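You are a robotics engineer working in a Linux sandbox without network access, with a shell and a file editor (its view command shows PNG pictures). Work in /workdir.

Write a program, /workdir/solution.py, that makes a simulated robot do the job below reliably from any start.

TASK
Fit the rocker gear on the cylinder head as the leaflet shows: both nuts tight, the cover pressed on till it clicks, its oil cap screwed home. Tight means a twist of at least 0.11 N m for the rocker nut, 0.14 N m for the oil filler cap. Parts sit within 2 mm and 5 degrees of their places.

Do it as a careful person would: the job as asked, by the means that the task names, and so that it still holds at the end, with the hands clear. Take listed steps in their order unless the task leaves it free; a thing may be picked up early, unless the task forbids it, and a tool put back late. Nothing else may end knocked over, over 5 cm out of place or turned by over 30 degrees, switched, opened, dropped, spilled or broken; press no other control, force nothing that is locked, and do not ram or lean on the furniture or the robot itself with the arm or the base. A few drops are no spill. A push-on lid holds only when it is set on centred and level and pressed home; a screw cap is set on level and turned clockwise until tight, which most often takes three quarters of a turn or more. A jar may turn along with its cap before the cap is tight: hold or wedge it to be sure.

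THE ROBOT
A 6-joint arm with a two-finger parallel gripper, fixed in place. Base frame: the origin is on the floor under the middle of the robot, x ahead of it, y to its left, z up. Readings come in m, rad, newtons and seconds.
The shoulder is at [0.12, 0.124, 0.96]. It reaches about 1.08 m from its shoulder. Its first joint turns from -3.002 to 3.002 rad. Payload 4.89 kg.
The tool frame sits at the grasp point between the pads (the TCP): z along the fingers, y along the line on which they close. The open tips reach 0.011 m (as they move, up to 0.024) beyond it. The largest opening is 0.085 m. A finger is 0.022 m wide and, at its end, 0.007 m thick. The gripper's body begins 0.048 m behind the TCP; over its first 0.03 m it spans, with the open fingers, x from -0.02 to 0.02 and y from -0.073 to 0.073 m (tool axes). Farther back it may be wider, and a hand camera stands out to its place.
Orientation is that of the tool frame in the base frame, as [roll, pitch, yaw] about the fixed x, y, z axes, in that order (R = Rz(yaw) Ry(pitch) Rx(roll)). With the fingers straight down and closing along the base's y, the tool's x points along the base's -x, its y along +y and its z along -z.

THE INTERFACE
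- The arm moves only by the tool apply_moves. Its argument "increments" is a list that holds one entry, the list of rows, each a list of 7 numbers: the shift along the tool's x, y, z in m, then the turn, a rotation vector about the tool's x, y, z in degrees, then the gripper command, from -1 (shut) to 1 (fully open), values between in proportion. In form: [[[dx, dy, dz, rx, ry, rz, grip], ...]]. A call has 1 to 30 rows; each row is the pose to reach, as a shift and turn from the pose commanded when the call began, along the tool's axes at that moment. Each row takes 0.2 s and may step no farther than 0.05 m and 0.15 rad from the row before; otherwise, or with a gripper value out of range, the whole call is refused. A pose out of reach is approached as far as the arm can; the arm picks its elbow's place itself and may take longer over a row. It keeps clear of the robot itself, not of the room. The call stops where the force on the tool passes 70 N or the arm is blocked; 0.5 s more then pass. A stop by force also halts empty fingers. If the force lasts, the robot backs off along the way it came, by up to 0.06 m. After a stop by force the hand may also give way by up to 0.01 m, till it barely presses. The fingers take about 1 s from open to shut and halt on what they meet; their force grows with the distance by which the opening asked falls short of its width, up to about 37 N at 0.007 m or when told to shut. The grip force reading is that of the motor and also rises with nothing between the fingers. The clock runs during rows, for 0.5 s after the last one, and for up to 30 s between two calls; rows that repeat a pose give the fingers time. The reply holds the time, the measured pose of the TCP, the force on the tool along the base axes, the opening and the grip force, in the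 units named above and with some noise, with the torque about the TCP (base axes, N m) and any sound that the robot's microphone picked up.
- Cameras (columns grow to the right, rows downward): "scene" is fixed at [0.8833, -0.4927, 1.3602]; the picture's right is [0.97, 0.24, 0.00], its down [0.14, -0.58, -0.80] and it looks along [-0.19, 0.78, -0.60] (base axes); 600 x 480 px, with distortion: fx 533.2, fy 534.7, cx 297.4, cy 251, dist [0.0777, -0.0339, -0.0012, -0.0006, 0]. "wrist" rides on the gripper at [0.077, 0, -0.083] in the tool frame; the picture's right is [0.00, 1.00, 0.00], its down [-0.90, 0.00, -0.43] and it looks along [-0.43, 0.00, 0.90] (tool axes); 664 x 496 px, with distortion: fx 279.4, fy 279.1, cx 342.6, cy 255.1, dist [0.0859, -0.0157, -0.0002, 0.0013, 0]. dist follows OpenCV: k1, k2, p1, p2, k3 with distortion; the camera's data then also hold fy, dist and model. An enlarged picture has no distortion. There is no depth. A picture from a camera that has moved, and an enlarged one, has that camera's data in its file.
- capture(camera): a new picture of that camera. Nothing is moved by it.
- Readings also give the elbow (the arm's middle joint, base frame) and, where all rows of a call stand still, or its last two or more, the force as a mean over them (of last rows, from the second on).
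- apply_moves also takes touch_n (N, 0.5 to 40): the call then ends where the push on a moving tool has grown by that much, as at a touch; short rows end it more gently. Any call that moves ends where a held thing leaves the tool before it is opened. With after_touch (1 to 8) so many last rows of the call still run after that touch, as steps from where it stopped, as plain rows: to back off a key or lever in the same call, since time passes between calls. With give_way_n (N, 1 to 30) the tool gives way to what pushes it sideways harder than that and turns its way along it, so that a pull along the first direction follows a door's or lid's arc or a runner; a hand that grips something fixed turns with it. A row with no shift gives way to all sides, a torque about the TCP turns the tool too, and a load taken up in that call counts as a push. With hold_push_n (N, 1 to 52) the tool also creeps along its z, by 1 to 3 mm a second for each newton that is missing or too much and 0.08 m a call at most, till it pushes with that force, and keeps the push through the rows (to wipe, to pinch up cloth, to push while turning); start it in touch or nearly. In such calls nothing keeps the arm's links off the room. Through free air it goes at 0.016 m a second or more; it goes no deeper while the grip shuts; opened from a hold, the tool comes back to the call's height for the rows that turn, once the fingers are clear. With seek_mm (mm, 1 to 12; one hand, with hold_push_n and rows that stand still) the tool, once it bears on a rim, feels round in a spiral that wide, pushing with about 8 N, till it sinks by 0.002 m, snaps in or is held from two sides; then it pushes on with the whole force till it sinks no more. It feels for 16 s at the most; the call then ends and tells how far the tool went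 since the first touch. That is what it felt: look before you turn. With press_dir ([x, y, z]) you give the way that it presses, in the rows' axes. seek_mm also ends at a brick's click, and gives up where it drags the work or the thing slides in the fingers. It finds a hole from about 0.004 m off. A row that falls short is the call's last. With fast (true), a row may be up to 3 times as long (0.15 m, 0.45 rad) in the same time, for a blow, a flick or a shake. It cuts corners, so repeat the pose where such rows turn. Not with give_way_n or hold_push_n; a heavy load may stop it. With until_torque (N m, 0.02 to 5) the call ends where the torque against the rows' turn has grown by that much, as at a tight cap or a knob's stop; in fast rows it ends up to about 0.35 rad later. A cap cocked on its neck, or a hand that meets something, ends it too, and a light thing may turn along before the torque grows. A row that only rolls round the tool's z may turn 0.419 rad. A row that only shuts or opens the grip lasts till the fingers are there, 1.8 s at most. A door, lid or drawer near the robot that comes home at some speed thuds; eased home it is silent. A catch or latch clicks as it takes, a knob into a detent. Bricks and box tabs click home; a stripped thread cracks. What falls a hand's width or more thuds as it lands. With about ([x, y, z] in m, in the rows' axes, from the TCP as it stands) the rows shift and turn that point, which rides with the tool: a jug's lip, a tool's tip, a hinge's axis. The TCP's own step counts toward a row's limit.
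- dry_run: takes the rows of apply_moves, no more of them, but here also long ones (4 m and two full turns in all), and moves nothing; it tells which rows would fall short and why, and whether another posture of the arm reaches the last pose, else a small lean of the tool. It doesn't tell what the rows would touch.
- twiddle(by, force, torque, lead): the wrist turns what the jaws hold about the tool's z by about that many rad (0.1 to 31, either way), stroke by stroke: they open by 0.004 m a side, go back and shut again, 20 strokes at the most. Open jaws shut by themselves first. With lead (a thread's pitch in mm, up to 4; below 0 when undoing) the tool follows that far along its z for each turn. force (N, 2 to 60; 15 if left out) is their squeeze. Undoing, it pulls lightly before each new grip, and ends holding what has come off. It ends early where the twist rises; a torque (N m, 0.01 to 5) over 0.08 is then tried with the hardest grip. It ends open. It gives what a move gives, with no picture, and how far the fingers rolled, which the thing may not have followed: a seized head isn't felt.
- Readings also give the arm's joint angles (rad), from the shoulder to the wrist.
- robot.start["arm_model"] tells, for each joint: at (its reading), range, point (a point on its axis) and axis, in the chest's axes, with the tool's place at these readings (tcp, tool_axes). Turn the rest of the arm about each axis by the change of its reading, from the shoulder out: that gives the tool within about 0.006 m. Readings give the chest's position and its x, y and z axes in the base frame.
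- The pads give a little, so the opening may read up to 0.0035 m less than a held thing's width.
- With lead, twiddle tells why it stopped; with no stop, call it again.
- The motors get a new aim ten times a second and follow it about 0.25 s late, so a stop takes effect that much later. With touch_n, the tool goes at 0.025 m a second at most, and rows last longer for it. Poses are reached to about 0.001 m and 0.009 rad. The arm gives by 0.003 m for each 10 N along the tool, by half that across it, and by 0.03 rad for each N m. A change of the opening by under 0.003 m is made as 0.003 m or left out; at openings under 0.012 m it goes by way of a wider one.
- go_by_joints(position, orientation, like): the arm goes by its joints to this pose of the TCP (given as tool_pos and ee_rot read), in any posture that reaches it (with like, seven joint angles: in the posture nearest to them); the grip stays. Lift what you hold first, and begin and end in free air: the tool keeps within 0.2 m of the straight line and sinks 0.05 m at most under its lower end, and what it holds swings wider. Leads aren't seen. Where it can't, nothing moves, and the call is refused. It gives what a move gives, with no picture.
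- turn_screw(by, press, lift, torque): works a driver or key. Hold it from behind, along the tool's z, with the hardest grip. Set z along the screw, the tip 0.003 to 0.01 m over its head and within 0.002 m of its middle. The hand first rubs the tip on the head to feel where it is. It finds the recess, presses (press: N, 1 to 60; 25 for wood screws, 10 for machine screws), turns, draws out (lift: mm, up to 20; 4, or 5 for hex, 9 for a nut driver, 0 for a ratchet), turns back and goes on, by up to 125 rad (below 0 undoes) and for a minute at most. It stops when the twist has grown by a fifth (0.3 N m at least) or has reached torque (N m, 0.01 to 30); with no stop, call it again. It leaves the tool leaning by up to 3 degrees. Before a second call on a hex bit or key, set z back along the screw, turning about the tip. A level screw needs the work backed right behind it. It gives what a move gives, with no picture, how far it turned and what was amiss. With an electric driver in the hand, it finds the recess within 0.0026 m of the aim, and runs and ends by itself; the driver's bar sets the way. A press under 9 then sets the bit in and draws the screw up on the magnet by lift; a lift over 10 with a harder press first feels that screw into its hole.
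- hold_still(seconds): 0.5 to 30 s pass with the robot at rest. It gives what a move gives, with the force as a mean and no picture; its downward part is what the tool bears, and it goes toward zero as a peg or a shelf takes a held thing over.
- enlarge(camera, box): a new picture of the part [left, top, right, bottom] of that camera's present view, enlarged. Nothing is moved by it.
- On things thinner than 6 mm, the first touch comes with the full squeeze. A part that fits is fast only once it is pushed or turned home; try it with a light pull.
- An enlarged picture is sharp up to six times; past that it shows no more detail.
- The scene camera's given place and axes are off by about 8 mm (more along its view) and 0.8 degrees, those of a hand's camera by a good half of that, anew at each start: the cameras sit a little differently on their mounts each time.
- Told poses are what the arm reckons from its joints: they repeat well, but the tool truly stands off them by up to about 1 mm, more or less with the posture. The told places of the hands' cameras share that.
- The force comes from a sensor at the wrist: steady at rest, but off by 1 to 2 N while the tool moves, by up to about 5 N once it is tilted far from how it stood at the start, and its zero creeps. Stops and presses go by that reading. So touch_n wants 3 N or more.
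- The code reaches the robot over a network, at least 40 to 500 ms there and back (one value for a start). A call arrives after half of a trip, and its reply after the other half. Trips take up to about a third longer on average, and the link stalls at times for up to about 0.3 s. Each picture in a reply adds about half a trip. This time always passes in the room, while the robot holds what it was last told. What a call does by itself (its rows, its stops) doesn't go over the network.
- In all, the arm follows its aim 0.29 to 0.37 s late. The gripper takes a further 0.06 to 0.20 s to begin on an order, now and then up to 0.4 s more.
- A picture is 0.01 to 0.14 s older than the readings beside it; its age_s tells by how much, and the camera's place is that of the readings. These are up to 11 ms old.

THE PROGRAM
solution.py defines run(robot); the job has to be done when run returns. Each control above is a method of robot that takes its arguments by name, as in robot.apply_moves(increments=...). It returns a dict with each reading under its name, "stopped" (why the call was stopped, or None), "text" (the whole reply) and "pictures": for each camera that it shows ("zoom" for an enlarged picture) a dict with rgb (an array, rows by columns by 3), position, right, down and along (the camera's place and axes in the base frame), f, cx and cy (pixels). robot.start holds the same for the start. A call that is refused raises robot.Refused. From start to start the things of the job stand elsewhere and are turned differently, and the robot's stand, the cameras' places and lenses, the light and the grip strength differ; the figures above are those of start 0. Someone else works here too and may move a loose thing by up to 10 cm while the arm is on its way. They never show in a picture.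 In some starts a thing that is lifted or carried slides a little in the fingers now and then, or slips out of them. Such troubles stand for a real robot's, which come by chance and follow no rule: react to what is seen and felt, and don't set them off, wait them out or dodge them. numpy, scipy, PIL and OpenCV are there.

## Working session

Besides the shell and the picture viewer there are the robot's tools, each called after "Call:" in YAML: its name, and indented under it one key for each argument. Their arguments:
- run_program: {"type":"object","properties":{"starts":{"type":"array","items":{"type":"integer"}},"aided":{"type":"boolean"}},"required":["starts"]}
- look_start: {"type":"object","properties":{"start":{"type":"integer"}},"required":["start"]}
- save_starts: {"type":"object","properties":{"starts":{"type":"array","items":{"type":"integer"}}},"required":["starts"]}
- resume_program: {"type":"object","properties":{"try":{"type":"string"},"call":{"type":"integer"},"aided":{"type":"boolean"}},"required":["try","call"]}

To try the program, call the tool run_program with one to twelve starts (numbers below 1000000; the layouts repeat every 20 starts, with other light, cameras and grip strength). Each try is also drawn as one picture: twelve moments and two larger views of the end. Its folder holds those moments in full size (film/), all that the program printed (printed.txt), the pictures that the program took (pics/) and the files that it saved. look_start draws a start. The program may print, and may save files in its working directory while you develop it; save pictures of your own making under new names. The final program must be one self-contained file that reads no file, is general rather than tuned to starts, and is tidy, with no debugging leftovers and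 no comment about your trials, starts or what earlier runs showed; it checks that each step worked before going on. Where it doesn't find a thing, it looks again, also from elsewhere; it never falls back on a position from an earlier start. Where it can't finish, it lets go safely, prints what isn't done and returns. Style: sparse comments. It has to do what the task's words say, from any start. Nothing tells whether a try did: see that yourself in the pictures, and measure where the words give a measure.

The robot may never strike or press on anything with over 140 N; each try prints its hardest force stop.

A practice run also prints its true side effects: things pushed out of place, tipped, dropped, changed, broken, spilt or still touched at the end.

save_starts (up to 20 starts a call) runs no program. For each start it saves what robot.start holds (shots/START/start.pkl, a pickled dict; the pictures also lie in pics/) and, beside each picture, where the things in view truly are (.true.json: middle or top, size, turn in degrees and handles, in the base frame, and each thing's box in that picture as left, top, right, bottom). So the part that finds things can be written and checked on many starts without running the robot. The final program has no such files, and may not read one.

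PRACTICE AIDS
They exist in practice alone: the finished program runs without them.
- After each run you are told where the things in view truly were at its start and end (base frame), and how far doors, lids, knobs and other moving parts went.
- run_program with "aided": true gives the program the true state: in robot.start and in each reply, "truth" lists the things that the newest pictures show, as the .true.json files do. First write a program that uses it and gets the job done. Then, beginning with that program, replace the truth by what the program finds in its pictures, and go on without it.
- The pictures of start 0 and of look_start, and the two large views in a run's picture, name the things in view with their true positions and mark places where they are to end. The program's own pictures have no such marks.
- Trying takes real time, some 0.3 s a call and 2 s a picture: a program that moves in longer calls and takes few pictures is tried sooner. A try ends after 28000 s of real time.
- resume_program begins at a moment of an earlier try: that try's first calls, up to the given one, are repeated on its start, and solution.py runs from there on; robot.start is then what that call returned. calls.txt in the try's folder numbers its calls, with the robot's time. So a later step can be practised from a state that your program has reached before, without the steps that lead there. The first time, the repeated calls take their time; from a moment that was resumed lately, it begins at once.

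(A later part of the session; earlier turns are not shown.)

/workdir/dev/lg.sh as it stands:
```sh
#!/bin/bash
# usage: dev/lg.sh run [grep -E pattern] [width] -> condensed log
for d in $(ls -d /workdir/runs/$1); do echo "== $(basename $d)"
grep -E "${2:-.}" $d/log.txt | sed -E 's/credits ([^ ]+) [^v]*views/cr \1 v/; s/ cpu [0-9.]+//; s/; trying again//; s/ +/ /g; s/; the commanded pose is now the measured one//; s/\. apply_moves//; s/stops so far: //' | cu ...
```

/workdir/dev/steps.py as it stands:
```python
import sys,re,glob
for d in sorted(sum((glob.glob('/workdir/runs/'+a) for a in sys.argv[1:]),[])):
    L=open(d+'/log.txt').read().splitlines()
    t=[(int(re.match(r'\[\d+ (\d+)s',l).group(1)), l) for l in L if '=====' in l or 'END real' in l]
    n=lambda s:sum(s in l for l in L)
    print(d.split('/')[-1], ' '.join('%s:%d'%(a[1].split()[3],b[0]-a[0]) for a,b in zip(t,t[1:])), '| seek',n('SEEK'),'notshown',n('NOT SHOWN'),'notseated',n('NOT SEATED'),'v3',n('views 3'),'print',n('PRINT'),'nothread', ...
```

```bash
cd /workdir; python3 dev/steps.py '033*' | cut -c1-200; for s in 119 120; do dev/lg.sh 033_start$s '' 190 | grep -B7 -A6 "PRINT the fingers" | grep -v "by_"; done
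```

```text
033_start116 0:83 1:70 2:61 3:63 4:60 5:61 6:54 7:219 8:214 9:57 10:70 11:119 | seek 0 notshown 0 notseated 0 v3 0 print 0 nothread 0 crash 0
033_start117 0:85 1:62 2:61 3:60 4:62 5:50 6:54 7:211 8:264 9:54 10:65 11:112 | seek 0 notshown 0 notseated 0 v3 0 print 0 nothread 0 crash 0
033_start118 0:78 1:59 2:61 3:54 4:55 5:61 6:58 7:206 8:208 9:56 10:67 11:115 | seek 0 notshown 0 notseated 0 v3 0 print 0 nothread 0 crash 0
033_start119 0:86 1:68 2:68 3:61 4:67 5:61 6:61 7:319 8:227 9:66 10:75 11:207 | seek 2 notshown 0 notseated 0 v3 2 print 2 nothread 0 crash 0
033_start120 0:72 1:60 2:61 3:57 4:61 5:53 6:53 7:213 8:294 9:54 10:66 11:116 | seek 0 notshown 0 notseated 0 v3 0 print 1 nothread 0 crash 0
033_start121 0:81 1:59 2:61 3:60 4:64 5:53 6:52 7:249 8:209 9:53 10:69 11:156 | seek 0 notshown 0 notseated 0 v3 0 print 0 nothread 0 crash 0
033_start122 0:75 1:58 2:60 3:53 4:54 5:51 6:53 7:256 8:213 9:56 10:97 11:115 | seek 1 notshown 0 notseated 0 v3 1 print 0 nothread 0 crash 0
033_start123 0:83 1:67 2:68 3:64 4:240 5:60 6:62 7:225 8:228 9:63 10:132 11:126 | seek 3 notshown 1 notseated 0 v3 1 print 3 nothread 0 crash 0
033_start124 0:89 1:61 2:60 3:59 4:56 5:57 6:53 7:214 8:213 9:58 10:72 11:117 | seek 0 notshown 0 notseated 0 v3 0 print 0 nothread 0 crash 0
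033_start125 0:82 1:64 2:63 3:55 4:60 5:56 6:57 7:213 8:238 9:58 10:74 11:116 | seek 0 notshown 0 notseated 0 v3 1 print 0 nothread 0 crash 0
033_start126 0:85 1:61 2:61 3:58 4:59 5:54 6:55 7:219 8:215 9:59 10:67 11:165 | seek 0 notshown 0 notseated 0 v3 0 print 0 nothread 0 crash 0
033_start127 0:85 1:66 2:65 3:180 4:71 5:56 6:57 7:219 8:316 9:58 10:78 11:121 | seek 1 notshown 1 notseated 0 v3 1 print 1 nothread 0 crash 0
[223 524s] lower to 7.0 -> 6.87 False xy off [0.07 0.12]
[226 528s] SEATED pivot ball views 1 q 0.90/0.85 n 149 off [ 0.01 -0.2 0.76 0.38 -0.61 0. ] true-est [ 0.4 -0.3 -1.1] yaw -14.0 tilt 0
[226 528s] CHECKPOINT 7 MB 297
[226 528s] ===== 7 rocker nut
[235 547s] locate rocker nut True q 0.81/0.72 cr 0.76@0 v 2 at [ 178.5 -111.3 9.8] yaw 11.5 tilt 0.0 true-est [ 0.7 0.3 -1. ] yaw 72.0 tilt 0
[235 547s] plan (0.00 0.00 34.19 | 0.0 180.0 0.0) w 16.0 spare 8 lean 0/0 roll -0.43/-0.04 stretch 0.657
[240 561s] close_in False off [ 0.03 -0.52 0.14]
[242 565s] PRINT the fingers missed the rocker nut
[254 590s] locate rocker nut False q 0.01/0.01 cr 0.01@180 v 3 at [ 169.1 -103.4 12. ] yaw -43.4 tilt 180.0 true-est [ 26.8 -66. -3.2] yaw 68.0 tilt 0
[263 637s] locate rocker nut True q 0.82/0.79 cr 0.80@0 v 2 at [ 235. -131.4 9.9] yaw 6.4 tilt 0.0 true-est [ 0. 0.4 -1.1] yaw 68.0 tilt 0
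[263 637s] SEEK rocker nut True
[262 678s] CHECKPOINT 8 MB 298
[262 678s] ===== 8 rocker nut
[271 694s] locate rocker nut True q 0.84/0.76 cr 0.80@0 v 2 at [227.5 140.4 8.9] yaw 13.2 tilt 0.0 true-est [-0.5 -0.3 -0.3] yaw 14.0 tilt 0
[271 694s] plan: none;
[271 694s] plan (-3.79 -6.57 32.85 | -145.6 -84.0 -25.7) w 16.0 spare 4 lean 20/20 roll 1.90/-0.13 stretch 0.949
[276 707s]  {'touch_n': 5} F [ 0.1 0.2 -0.3] Mz 0.060 o 24.0 g 0 stopped in row 3: TOUCH
[276 708s] close_in True off [ 0.17 -0.23 2.24]
[276 708s] PRINT the fingers met something on the way to the rocker nut
[287 731s] locate rocker nut True q 0.82/0.77 cr 0.80@0 v 2 at [227.6 140. 9.5] yaw 12.7 tilt 0.0 true-est [-0.3 -0. -0.8] yaw 14.0 tilt 0
[287 731s] plan: none;
[287 731s] plan (-8.27 0.00 34.73 | 0.0 160.0 -0.0) w 16.0 spare 4 lean 20/20 roll -0.11/-0.17 stretch 0.897
[292 745s] close_in False off [ 0.05 -0.28 0.23]
[294 748s] picked o 16.00 g 23 in hand (4.19 0.00 35.78 | -0.0 -160.0 0.0)
[296 754s] sight NUT q [0.91 0.91 0.91 0.91 0.91] n 186 moved(tool) [ 0.27 0.22 0.12 -0.23 -0.12 0.47] true-est [-0.3 0.2 -0.8] yaw 0.0 tilt 0
```

```bash
cd /workdir && cat src/a_geom.py | head -60; cat dev/build.sh; grep -c "" src/*.py
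```

```text
"""Fits the rocker gear on the cylinder head: guide plate, pushrods, rocker arms, pivot balls,
nuts, gasket, cover and oil cap. Parts are found by fitting edge models to the pictures."""
from collections import namedtuple
from copy import copy
from functools import lru_cache

import cv2
import numpy as np
from scipy.linalg import block_diag
from scipy.optimize import least_squares
from scipy.spatial.transform import Rotation

MM = 1e-3
UP = np.array([0.0, 0.0, 1.0])
rad = np.radians
norm = np.linalg.norm


# ---------------------------------------------------------------- poses

def unit(v):
    return v / max(norm(v), 1e-12)


def turn(v):
    return cv2.Rodrigues(np.asarray(v, float))[0]


def turn_of(R):
    return Rotation.from_matrix(R).as_rotvec()


def pose(p=(0, 0, 0), R=None):
    T = np.eye(4)
    T[:3, 3] = p
    if R is not None:
        T[:3, :3] = R
    return T


def flat(x, y, z, yaw=0.0):
    return pose((x, y, z), turn((0, 0, yaw)))


def mm(x, y, z, yaw=0.0):
    return flat(x * MM, y * MM, z * MM, yaw)


def inv(T):
    return pose(-T[:3, :3].T @ T[:3, 3], T[:3, :3].T)


def apply(T, points):
    return np.asarray(points) @ T[:3, :3].T + T[:3, 3]


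def moved(T, shift):
    return pose(T[:3, 3] + shift, T[:3, :3])


#!/bin/bash
# usage: dev/build.sh [extra dev files...]
cd /workdir; cat src/[a-z]_*.py "$@" > solution.py; python3 -m py_compile solution.py && wc -l solution.py
src/a_geom.py:235
src/b_parts.py:208
src/c_view.py:233
src/d_arm.py:174
src/e_bench.py:171
src/f_look.py:196
src/g_find.py:297
src/h_job.py:409
```

```bash
cd /workdir && dev/build.sh && cp solution.py dev/final_034.py && grep -n "DEV\|pickle\|open(" solution.py | head
```

```text
1923 solution.py
```

Call:
run_program:
  starts: [128,129,130,131,132,133,134,135,136,137,138,139]

```text
start 128: the program ran to its end; ended at 1680 s after 584 calls; force stops 0; side effects: none; picture: runs/034_start128/film.png
truly, at the start (base frame, m): small cylinder head middle [0.43, 0.661, 0.79], turned 0.0 degrees; pushrod guide plate middle [0.265, 0.55, 0.751], turned 0.0 degrees; pushrod middle [0.13, 0.55, 0.772], turned 0.0 degrees; rocker arm middle [0.676, 0.49, 0.74], turned 103.0 degrees; rocker pivot ball middle [0.58, 0.635, 0.745], turned 0.0 degrees; pushrod middle [0.185, 0.55, 0.772], turned 0.0 degrees; rocker arm middle [0.743, 0.565, 0.74], turned -81.0 degrees; rocker pivot ball middle [0.64, 0.635, 0.745], turned 0.0 degrees; cork cover gasket middle [0.205, 0.7, 0.743], turned 0.0 degrees; rocker nut middle [0.755, 0.655, 0.741], turned -135.0 degrees; rocker nut middle [0.44, 0.492, 0.741], turned -58.0 degrees; rocker cover middle [0.612, 0.747, 0.774], turned -162.0 degrees; oil filler cap middle [0.059, 0.571, 0.738], turned -88.0 degrees; cylinder head board middle [0.43, 0.655, 0.741], turned 0.0 degrees
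truly, at the end (base frame, m): small cylinder head middle [0.43, 0.661, 0.79], turned 0.0 degrees; cork cover gasket middle [0.431, 0.669, 0.793], turned 0.0 degrees; rocker cover middle [0.43, 0.67, 0.837], turned 180.0 degrees; oil filler cap middle [0.43, 0.67, 0.879], turned -55.0 degrees; cylinder head board middle [0.43, 0.655, 0.741], turned 0.0 degrees; cylinder head leaflet middle [0.45, 0.969, 0.853], turned 5.0 degrees
the part left the fingers; trying again
the part left the fingers; trying again
the part left the fingers; trying again

start 129: the program ran to its end; ended at 1140 s after 398 calls; force stops 0; side effects: none; picture: runs/034_start129/film.png
truly, at the start (base frame, m): small cylinder head middle [0.748, 0.118, 0.79], turned 132.0 degrees; pushrod guide plate middle [0.576, 0.202, 0.751], turned -45.0 degrees; pushrod middle [0.481, 0.297, 0.772], turned -45.0 degrees; rocker arm middle [0.885, -0.173, 0.74], turned -174.0 degrees; rocker pivot ball middle [0.859, 0.039, 0.745], turned -45.0 degrees; pushrod middle [0.52, 0.258, 0.772], turned -45.0 degrees; rocker arm middle [0.973, 0.072, 0.74], turned 0.0 degrees; rocker pivot ball middle [0.902, -0.004, 0.745], turned -45.0 degrees; cork cover gasket middle [0.64, 0.35, 0.743], turned -45.0 degrees; rocker nut middle [0.812, 0.209, 0.741], turned 93.0 degrees; rocker nut middle [0.675, 0.014, 0.741], turned 73.0 degrees; rocker cover middle [1.016, -0.143, 0.771], turned 144.0 degrees; oil filler cap middle [0.513, 0.397, 0.74], turned -131.0 degrees
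truly, at the end (base frame, m): small cylinder head middle [0.748, 0.118, 0.79], turned 132.0 degrees; cork cover gasket middle [0.742, 0.112, 0.793], turned -48.0 degrees; rocker cover middle [0.741, 0.112, 0.837], turned 132.0 degrees; oil filler cap middle [0.741, 0.112, 0.879], turned -24.0 degrees; cylinder head board middle [0.767, 0.159, 0.741], turned -45.0 degrees; cylinder head leaflet middle [0.945, 0.441, 0.853], turned -41.0 degrees

start 130: the program ran to its end; ended at 1491 s after 511 calls; force stops 0; side effects: none; picture: runs/034_start130/film.png
truly, at the start (base frame, m): small cylinder head middle [0.725, 0.291, 0.79], turned -50.0 degrees; pushrod guide plate middle [0.576, 0.343, 0.751], turned -45.0 degrees; pushrod middle [0.481, 0.438, 0.772], turned -45.0 degrees; rocker arm middle [0.908, -0.033, 0.74], turned -40.0 degrees; rocker pivot ball middle [0.859, 0.18, 0.745], turned -45.0 degrees; pushrod middle [0.52, 0.4, 0.772], turned -45.0 degrees; rocker arm middle [0.815, 0.018, 0.74], turned 71.0 degrees; rocker pivot ball middle [0.902, 0.138, 0.745], turned -45.0 degrees; cork cover gasket middle [0.64, 0.491, 0.743], turned -45.0 degrees; rocker nut middle [0.923, 0.313, 0.741], turned -134.0 degrees; rocker nut middle [0.96, 0.229, 0.741], turned 93.0 degrees; rocker cover middle [1.055, 0.113, 0.774], turned 126.0 degrees; oil filler cap middle [0.657, 0.172, 0.74], turned -76.0 degrees; cylinder head board middle [0.767, 0.301, 0.741], turned -45.0 degrees
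truly, at the end (base frame, m): small cylinder head middle [0.725, 0.29, 0.79], turned -50.0 degrees; cork cover gasket middle [0.731, 0.296, 0.793], turned -50.0 degrees; rocker cover middle [0.732, 0.296, 0.837], turned 130.0 degrees; oil filler cap middle [0.732, 0.296, 0.879], turned 65.0 degrees; cylinder head board middle [0.767, 0.3, 0.741], turned -45.0 degrees; cylinder head leaflet middle [0.964, 0.562, 0.853], turned -35.0 degrees
the part left the fingers; trying again
the part left the fingers; trying again

start 131: the program ran to its end; ended at 1239 s after 415 calls; force stops 0; side effects: none; picture: runs/034_start131/film.png
truly, at the start (base frame, m): small cylinder head middle [0.771, 0.305, 0.79], turned -45.0 degrees; pushrod guide plate middle [0.576, 0.343, 0.751], turned -45.0 degrees; pushrod middle [0.481, 0.438, 0.772], turned -45.0 degrees; rocker arm middle [0.995, 0.094, 0.74], turned -125.0 degrees; rocker pivot ball middle [0.859, 0.18, 0.745], turned -45.0 degrees; pushrod middle [0.52, 0.4, 0.772], turned -45.0 degrees; rocker arm middle [0.839, 0.411, 0.74], turned 86.0 degrees; rocker pivot ball middle [0.902, 0.138, 0.745], turned -45.0 degrees; cork cover gasket middle [0.64, 0.491, 0.743], turned -45.0 degrees; rocker nut middle [0.852, 0.03, 0.741], turned 45.0 degrees; rocker nut middle [0.697, 0.175, 0.741], turned -26.0 degrees; rocker cover middle [0.945, 0.234, 0.774], turned -125.0 degrees; oil filler cap middle [0.542, 0.266, 0.735], turned 56.0 degrees; cylinder head board middle [0.767, 0.301, 0.741], turned -45.0 degrees
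truly, at the end (base frame, m): small cylinder head middle [0.772, 0.305, 0.79], turned -45.0 degrees; cork cover gasket middle [0.777, 0.311, 0.793], turned -45.0 degrees; rocker cover middle [0.778, 0.311, 0.837], turned -45.0 degrees; oil filler cap middle [0.778, 0.311, 0.879], turned -166.0 degrees; cylinder head board middle [0.767, 0.3, 0.741], turned -45.0 degrees; cylinder head leaflet middle [1.05, 0.439, 0.853], turned -47.0 degrees

start 132: the program ran to its end; ended at 1272 s after 444 calls; force stops 0; side effects: none; picture: runs/034_start132/film.png
truly, at the start (base frame, m): small cylinder head middle [0.774, 0.155, 0.79], turned 29.0 degrees; pushrod guide plate middle [0.576, 0.131, 0.751], turned -45.0 degrees; pushrod middle [0.481, 0.226, 0.772], turned -45.0 degrees; rocker arm middle [0.647, -0.009, 0.74], turned -77.0 degrees; rocker pivot ball middle [0.859, -0.032, 0.745], turned -45.0 degrees; pushrod middle [0.52, 0.187, 0.772], turned -45.0 degrees; rocker arm middle [0.894, 0.092, 0.74], turned -62.0 degrees; rocker pivot ball middle [0.902, -0.074, 0.745], turned -45.0 degrees; cork cover gasket middle [0.64, 0.279, 0.743], turned -45.0 degrees; rocker nut middle [0.828, -0.045, 0.741], turned 53.0 degrees; rocker nut middle [0.904, 0.014, 0.741], turned -107.0 degrees; rocker cover middle [1.041, -0.046, 0.774], turned -131.0 degrees; oil filler cap middle [0.456, 0.14, 0.736], turned -174.0 degrees
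truly, at the end (base frame, m): small cylinder head middle [0.774, 0.156, 0.79], turned 29.0 degrees; cork cover gasket middle [0.77, 0.163, 0.793], turned 29.0 degrees; rocker cover middle [0.77, 0.163, 0.837], turned -151.0 degrees; oil filler cap middle [0.77, 0.163, 0.879], turned -65.0 degrees; cylinder head board middle [0.767, 0.088, 0.741], turned -45.0 degrees; cylinder head leaflet middle [1.0, 0.303, 0.853], turned -50.0 degrees
the rocker nut has moved; trying again

start 133: the program ran to its end; ended at 1213 s after 437 calls; force stops 0; side effects: none; picture: runs/034_start133/film.png
truly, at the start (base frame, m): small cylinder head middle [0.755, -0.257, 0.79], turned -180.0 degrees; pushrod guide plate middle [0.6, -0.165, 0.751], turned -90.0 degrees; pushrod middle [0.6, -0.03, 0.772], turned -90.0 degrees; rocker arm middle [0.831, -0.388, 0.74], turned 13.0 degrees; rocker pivot ball middle [0.685, -0.48, 0.745], turned -90.0 degrees; pushrod middle [0.6, -0.085, 0.772], turned -90.0 degrees; rocker arm middle [0.713, -0.704, 0.736], turned -46.0 degrees; rocker pivot ball middle [0.685, -0.54, 0.745], turned -90.0 degrees; cork cover gasket middle [0.75, -0.105, 0.743], turned -90.0 degrees; rocker nut middle [0.787, -0.46, 0.741], turned -38.0 degrees; rocker nut middle [0.742, -0.642, 0.741], turned -47.0 degrees; rocker cover middle [0.774, -0.555, 0.774], turned 175.0 degrees; oil filler cap middle [0.549, 0.048, 0.735], turned -48.0 degrees
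truly, at the end (base frame, m): small cylinder head middle [0.755, -0.257, 0.79], turned -180.0 degrees; cork cover gasket middle [0.756, -0.265, 0.793], turned 0.0 degrees; rocker cover middle [0.755, -0.266, 0.837], turned -180.0 degrees; oil filler cap middle [0.755, -0.266, 0.879], turned 6.0 degrees; cylinder head board middle [0.705, -0.33, 0.741], turned -90.0 degrees; cylinder head leaflet middle [1.016, -0.338, 0.853], turned -86.0 degrees
the rocker nut has moved; trying again

start 134: the program ran to its end; ended at 1153 s after 397 calls; force stops 0; side effects: none; picture: runs/034_start134/film.png
truly, at the start (base frame, m): small cylinder head middle [0.361, 0.654, 0.79], turned 4.0 degrees; pushrod guide plate middle [0.215, 0.6, 0.751], turned 0.0 degrees; pushrod middle [0.08, 0.6, 0.772], turned 0.0 degrees; rocker arm middle [0.685, 0.572, 0.74], turned 100.0 degrees; rocker pivot ball middle [0.53, 0.685, 0.745], turned 0.0 degrees; pushrod middle [0.135, 0.6, 0.772], turned 0.0 degrees; rocker arm middle [0.367, 0.822, 0.74], turned 59.0 degrees; rocker pivot ball middle [0.59, 0.685, 0.745], turned 0.0 degrees; cork cover gasket middle [0.155, 0.75, 0.743], turned 0.0 degrees; rocker nut middle [0.486, 0.753, 0.741], turned -76.0 degrees; rocker nut middle [0.62, 0.692, 0.741], turned 106.0 degrees; rocker cover middle [0.766, 0.694, 0.771], turned 169.0 degrees; oil filler cap middle [0.072, 0.542, 0.74], turned 131.0 degrees
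truly, at the end (base frame, m): small cylinder head middle [0.361, 0.654, 0.79], turned 4.0 degrees; cork cover gasket middle [0.36, 0.663, 0.793], turned 4.0 degrees; rocker cover middle [0.36, 0.663, 0.837], turned -176.0 degrees; oil filler cap middle [0.36, 0.663, 0.879], turned -111.0 degrees; cylinder head board middle [0.38, 0.705, 0.741], turned 0.0 degrees; cylinder head leaflet middle [0.372, 1.036, 0.853], turned 0.0 degrees

start 135: the program ran to its end; ended at 1397 s after 431 calls; force stops 0; side effects: none; picture: runs/034_start135/film.png
truly, at the start (base frame, m): small cylinder head middle [0.269, -0.665, 0.79], turned -135.0 degrees; pushrod guide plate middle [0.308, -0.47, 0.751], turned -135.0 degrees; pushrod middle [0.403, -0.375, 0.772], turned -135.0 degrees; rocker arm middle [0.208, -0.521, 0.74], turned 94.0 degrees; rocker pivot ball middle [0.145, -0.753, 0.745], turned -135.0 degrees; pushrod middle [0.364, -0.414, 0.772], turned -135.0 degrees; rocker arm middle [0.032, -0.644, 0.736], turned -99.0 degrees; rocker pivot ball middle [0.103, -0.795, 0.745], turned -135.0 degrees; cork cover gasket middle [0.456, -0.534, 0.743], turned -135.0 degrees; rocker nut middle [-0.005, -0.835, 0.741], turned -81.0 degrees; rocker nut middle [0.334, -0.749, 0.741], turned 160.0 degrees; rocker cover middle [0.182, -0.841, 0.774], turned -162.0 degrees; oil filler cap middle [0.429, -0.301, 0.738], turned -66.0 degrees
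truly, at the end (base frame, m): small cylinder head middle [0.269, -0.665, 0.79], turned -135.0 degrees; cork cover gasket middle [0.275, -0.671, 0.793], turned -135.0 degrees; rocker cover middle [0.276, -0.672, 0.837], turned -135.0 degrees; oil filler cap middle [0.276, -0.672, 0.879], turned -47.0 degrees; cylinder head board middle [0.265, -0.661, 0.741], turned -135.0 degrees; cylinder head leaflet middle [0.507, -0.883, 0.853], turned -123.0 degrees
the part left the fingers; trying again

start 136: the program ran to its end; ended at 1230 s after 470 calls; force stops 0; side effects: none; picture: runs/034_start136/film.png
truly, at the start (base frame, m): small cylinder head middle [0.65, -0.547, 0.79], turned -8.0 degrees; pushrod guide plate middle [0.661, -0.329, 0.751], turned -135.0 degrees; pushrod middle [0.757, -0.234, 0.772], turned -135.0 degrees; rocker arm middle [0.395, -0.804, 0.739], turned -27.0 degrees; rocker pivot ball middle [0.498, -0.612, 0.745], turned -135.0 degrees; pushrod middle [0.718, -0.272, 0.772], turned -135.0 degrees; rocker arm middle [0.448, -0.505, 0.74], turned 5.0 degrees; rocker pivot ball middle [0.456, -0.654, 0.745], turned -135.0 degrees; cork cover gasket middle [0.81, -0.393, 0.743], turned -135.0 degrees; rocker nut middle [0.378, -0.749, 0.741], turned -25.0 degrees; rocker nut middle [0.327, -0.549, 0.729], turned 107.0 degrees; rocker cover middle [0.297, -0.703, 0.774], turned -56.0 degrees; oil filler cap middle [0.621, -0.262, 0.736], turned 174.0 degrees
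truly, at the end (base frame, m): small cylinder head middle [0.65, -0.547, 0.79], turned -8.0 degrees; cork cover gasket middle [0.651, -0.539, 0.793], turned 172.0 degrees; rocker cover middle [0.651, -0.539, 0.837], turned -8.0 degrees; oil filler cap middle [0.651, -0.539, 0.879], turned -71.0 degrees; cylinder head board middle [0.619, -0.52, 0.741], turned -135.0 degrees; cylinder head leaflet middle [0.797, -0.789, 0.853], turned -130.0 degrees
the part left the fingers; trying again

start 137: the program ran to its end; ended at 1607 s after 525 calls; force stops 0; side effects: none; picture: runs/034_start137/film.png
truly, at the start (base frame, m): small cylinder head middle [0.798, -0.283, 0.79], turned 96.0 degrees; pushrod guide plate middle [0.6, -0.065, 0.751], turned -90.0 degrees; pushrod middle [0.6, 0.07, 0.772], turned -90.0 degrees; rocker arm middle [0.534, -0.54, 0.738], turned -116.0 degrees; rocker pivot ball middle [0.685, -0.38, 0.745], turned -90.0 degrees; pushrod middle [0.6, 0.015, 0.772], turned -90.0 degrees; rocker arm middle [0.543, -0.436, 0.739], turned 63.0 degrees; rocker pivot ball middle [0.685, -0.44, 0.745], turned -90.0 degrees; cork cover gasket middle [0.75, -0.005, 0.743], turned -90.0 degrees; rocker nut middle [0.53, -0.607, 0.728], turned -29.0 degrees; rocker nut middle [0.763, -0.447, 0.741], turned -159.0 degrees; rocker cover middle [0.603, -0.336, 0.774], turned -179.0 degrees; oil filler cap middle [0.577, -0.182, 0.74], turned -68.0 degrees; cylinder head board middle [0.705, -0.23, 0.741], turned -90.0 degrees
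truly, at the end (base frame, m): small cylinder head middle [0.798, -0.283, 0.79], turned 96.0 degrees; cork cover gasket middle [0.789, -0.284, 0.793], turned -84.0 degrees; rocker cover middle [0.789, -0.284, 0.837], turned -84.0 degrees; oil filler cap middle [0.789, -0.284, 0.879], turned 88.0 degrees; cylinder head board middle [0.705, -0.23, 0.741], turned -90.0 degrees; cylinder head leaflet middle [1.015, -0.335, 0.853], turned -87.0 degrees
the part left the fingers; trying again
the part left the fingers; trying again
the part left the fingers; trying again
the part left the fingers; trying again

start 138: the program ran to its end; ended at 1332 s after 446 calls; force stops 0; side effects: none; picture: runs/034_start138/film.png
truly, at the start (base frame, m): small cylinder head middle [0.581, 0.11, 0.79], turned -51.0 degrees; pushrod guide plate middle [0.47, 0.237, 0.751], turned -45.0 degrees; pushrod middle [0.375, 0.332, 0.772], turned -45.0 degrees; rocker arm middle [0.776, 0.23, 0.74], turned 164.0 degrees; rocker pivot ball middle [0.753, 0.074, 0.745], turned -45.0 degrees; pushrod middle [0.414, 0.293, 0.772], turned -45.0 degrees; rocker arm middle [0.832, -0.133, 0.739], turned -153.0 degrees; rocker pivot ball middle [0.795, 0.032, 0.745], turned -45.0 degrees; cork cover gasket middle [0.534, 0.385, 0.743], turned -45.0 degrees; rocker nut middle [0.75, -0.071, 0.741], turned 106.0 degrees; rocker nut middle [0.747, 0.038, 0.741], turned 133.0 degrees; rocker cover middle [0.873, 0.103, 0.774], turned -45.0 degrees; oil filler cap middle [0.642, 0.393, 0.74], turned 123.0 degrees
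truly, at the end (base frame, m): small cylinder head middle [0.581, 0.11, 0.79], turned -51.0 degrees; cork cover gasket middle [0.588, 0.116, 0.793], turned -51.0 degrees; rocker cover middle [0.588, 0.116, 0.837], turned -51.0 degrees; oil filler cap middle [0.588, 0.116, 0.879], turned -117.0 degrees; cylinder head board middle [0.661, 0.194, 0.741], turned -45.0 degrees
the part left the fingers; trying again

start 139: the program ran to its end; ended at 1111 s after 399 calls; force stops 0; side effects: none; picture: runs/034_start139/film.png
truly, at the start (base frame, m): small cylinder head middle [0.686, 0.215, 0.79], turned -140.0 degrees; pushrod guide plate middle [0.47, 0.237, 0.751], turned -45.0 degrees; pushrod middle [0.375, 0.332, 0.772], turned -45.0 degrees; rocker arm middle [0.766, -0.054, 0.74], turned 30.0 degrees; rocker pivot ball middle [0.753, 0.074, 0.745], turned -45.0 degrees; pushrod middle [0.414, 0.293, 0.772], turned -45.0 degrees; rocker arm middle [0.535, 0.092, 0.739], turned -78.0 degrees; rocker pivot ball middle [0.795, 0.032, 0.745], turned -45.0 degrees; cork cover gasket middle [0.534, 0.385, 0.743], turned -45.0 degrees; rocker nut middle [0.918, -0.038, 0.741], turned -153.0 degrees; rocker nut middle [0.709, -0.011, 0.741], turned 72.0 degrees; rocker cover middle [0.873, 0.103, 0.774], turned -45.0 degrees; oil filler cap middle [0.424, 0.43, 0.74], turned -144.0 degrees
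truly, at the end (base frame, m): small cylinder head middle [0.686, 0.215, 0.79], turned -140.0 degrees; cork cover gasket middle [0.691, 0.208, 0.793], turned 40.0 degrees; rocker cover middle [0.692, 0.208, 0.837], turned 40.0 degrees; oil filler cap middle [0.692, 0.208, 0.879], turned -29.0 degrees; cylinder head board middle [0.661, 0.194, 0.741], turned -45.0 degrees; cylinder head leaflet middle [0.878, 0.432, 0.853], turned -53.0 degrees
```

```bash
cd /workdir && cmp solution.py dev/final_034.py && echo same && wc -l solution.py && ls && ls -d */034* 2>/dev/null; cat dev/last.sh
```

```text
same
1923 solution.py
__pycache__
dev
pics
runs
shots
solution.py
src
start0
runs/034_start128
runs/034_start129
runs/034_start130
runs/034_start131
runs/034_start132
runs/034_start133
runs/034_start134
runs/034_start135
runs/034_start136
runs/034_start137
runs/034_start138
runs/034_start139
#!/bin/bash
cd /workdir; dev/lg.sh "$(ls runs | tail -1)" "${1:-DROP|MISS|PRINT|locate|plan|picked|NUDGED|SEATED|RESULT|CRASH|SEEK|force|left}" ${2:-150}
```

```bash
cd /workdir && ls runs/034_start137 runs/034_start137/film; for s in 128 129 130 131 132 133 134 135 136 137 138 139; do echo "== $s"; cat runs/034_start$s/printed.txt | cut -c1-200 | head -20; done
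```

```text
runs/034_start137:
calls.txt
film
film.png
pics
printed.txt
solution.py

runs/034_start137/film:
00_0s.png
01_30s.png
02_95s.png
03_140s.png
04_203s.png
05_339s.png
06_471s.png
07_806s.png
08_942s.png
09_1101s.png
10_1388s.png
11_1607s.png
== 128
the part left the fingers; trying again
the part left the fingers; trying again
the part left the fingers; trying again
== 129
== 130
the part left the fingers; trying again
the part left the fingers; trying again
== 131
== 132
the rocker nut has moved; trying again
== 133
the rocker nut has moved; trying again
== 134
== 135
the part left the fingers; trying again
== 136
the part left the fingers; trying again
== 137
the part left the fingers; trying again
the part left the fingers; trying again
the part left the fingers; trying again
the part left the fingers; trying again
== 138
the part left the fingers; trying again
== 139
```

View /workdir/runs/034_start137/film.png

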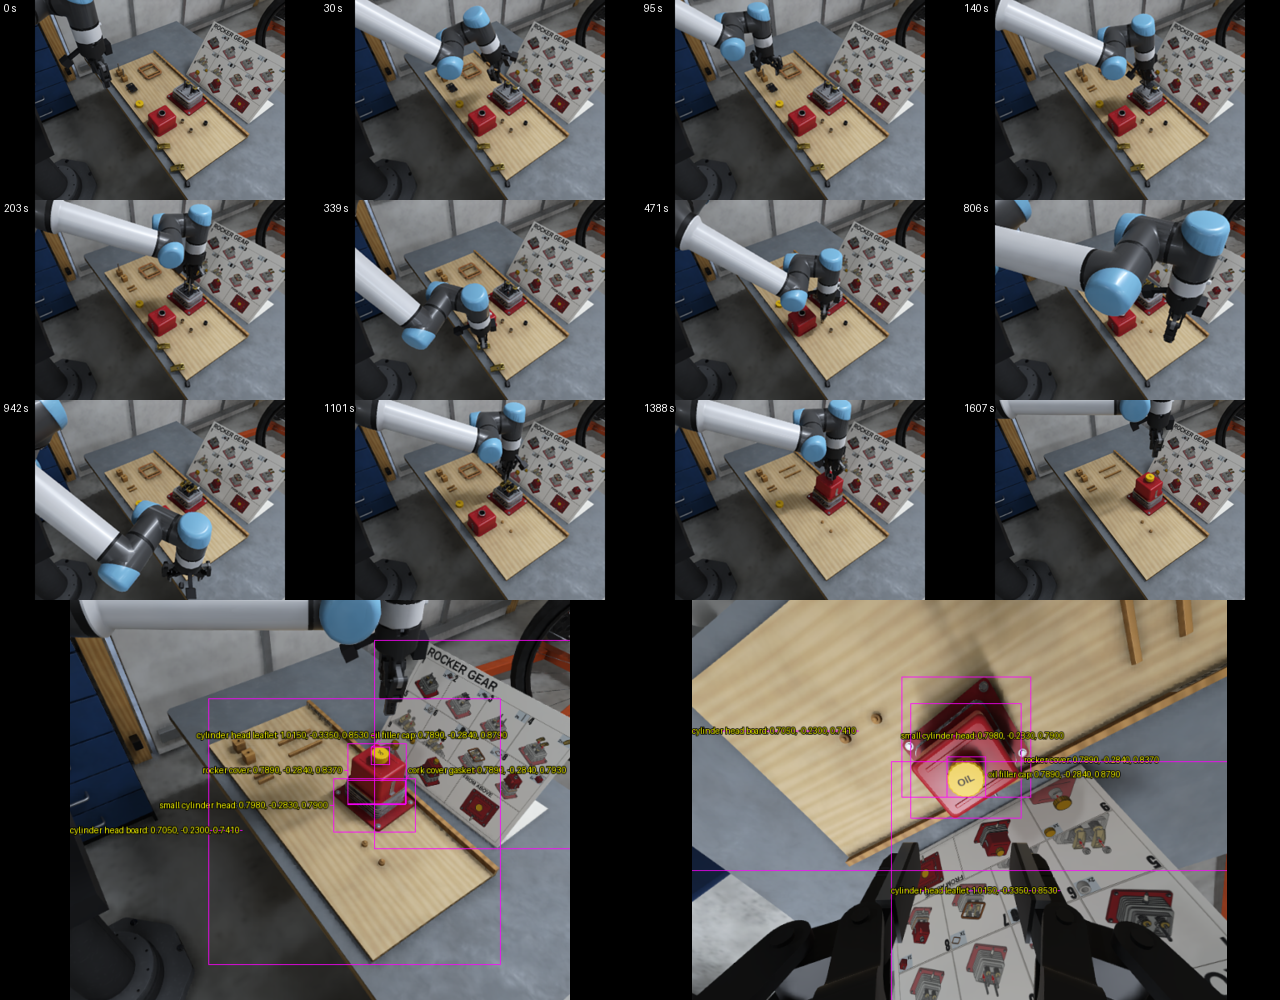

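View /workdir/runs/034_start128/film.png

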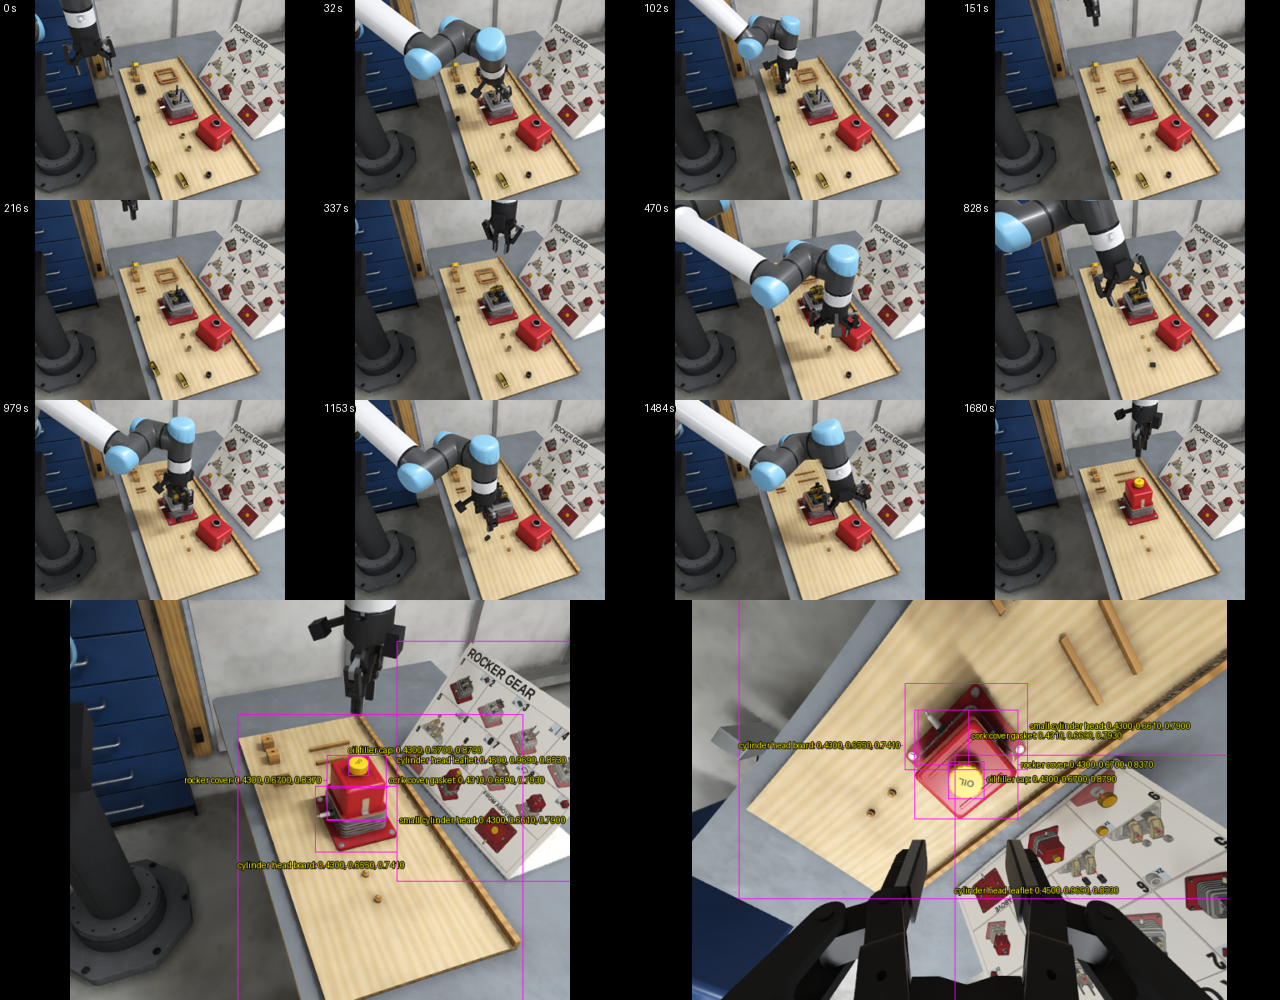

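```bash
cd /workdir && ls runs/034_start137/pics | wc -l; ls runs/034_start137/pics | tail -30; tail -60 runs/034_start137/calls.txt | cut -c1-170
```

```text
294
528_zoom.json
528_zoom.png
530_zoom.json
530_zoom.png
532_zoom.json
532_zoom.png
534_zoom.json
534_zoom.png
537_zoom.json
537_zoom.png
548_zoom.json
548_zoom.png
550_zoom.json
550_zoom.png
552_zoom.json
552_zoom.png
554_zoom.json
554_zoom.png
556_zoom.json
556_zoom.png
558_zoom.json
558_zoom.png
561_zoom.json
561_zoom.png
567_zoom.json
567_zoom.png
569_zoom.json
569_zoom.png
583_zoom.json
583_zoom.png
466 1414.9 s apply_moves
467 1417.2 s apply_moves
468 1417.5 s enlarge
469 1420.3 s apply_moves
470 1422.8 s apply_moves
471 1423.1 s enlarge
472 1426.2 s apply_moves
473 1426.6 s enlarge
474 1431.4 s apply_moves
475 1431.8 s enlarge
476 1437.2 s apply_moves
477 1437.6 s enlarge
478 1440.4 s apply_moves
479 1446.6 s apply_moves
480 1447.0 s enlarge
481 1450.3 s apply_moves
482 1452.0 s apply_moves
483 1454.3 s apply_moves
484 1456.5 s apply_moves
485 1461.0 s apply_moves
486 1463.1 s apply_moves
487 1465.3 s apply_moves
488 1468.7 s apply_moves
489 1471.0 s apply_moves
490 1471.4 s enlarge
491 1474.3 s apply_moves
492 1474.7 s enlarge
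493 1477.7 s apply_moves
494 1478.1 s enlarge
495 1487.3 s apply_moves
496 1487.7 s enlarge
497 1493.1 s apply_moves
498 1493.4 s enlarge
499 1496.9 s apply_moves
500 1497.3 s enlarge
501 1499.7 s apply_moves
502 1505.4 s apply_moves
503 1505.8 s enlarge
504 1509.0 s apply_moves
505 1510.7 s apply_moves
506 1513.5 s apply_moves
507 1515.8 s apply_moves
508 1523.8 s apply_moves
509 1524.1 s enlarge
510 1526.3 s apply_moves
511 1526.7 s enlarge
512 1528.6 s apply_moves
513 1530.3 s apply_moves
514 1532.0 s apply_moves
515 1533.8 s apply_moves
516 1535.9 s apply_moves
517 1541.6 s apply_moves
518 1543.8 s apply_moves
519 1545.3 s apply_moves
520 1547.4 s apply_moves
521 1548.9 s apply_moves
522 1601.5 s twiddle
523 1603.9 s apply_moves
524 1604.2 s enlarge
525 1606.3 s apply_moves
```

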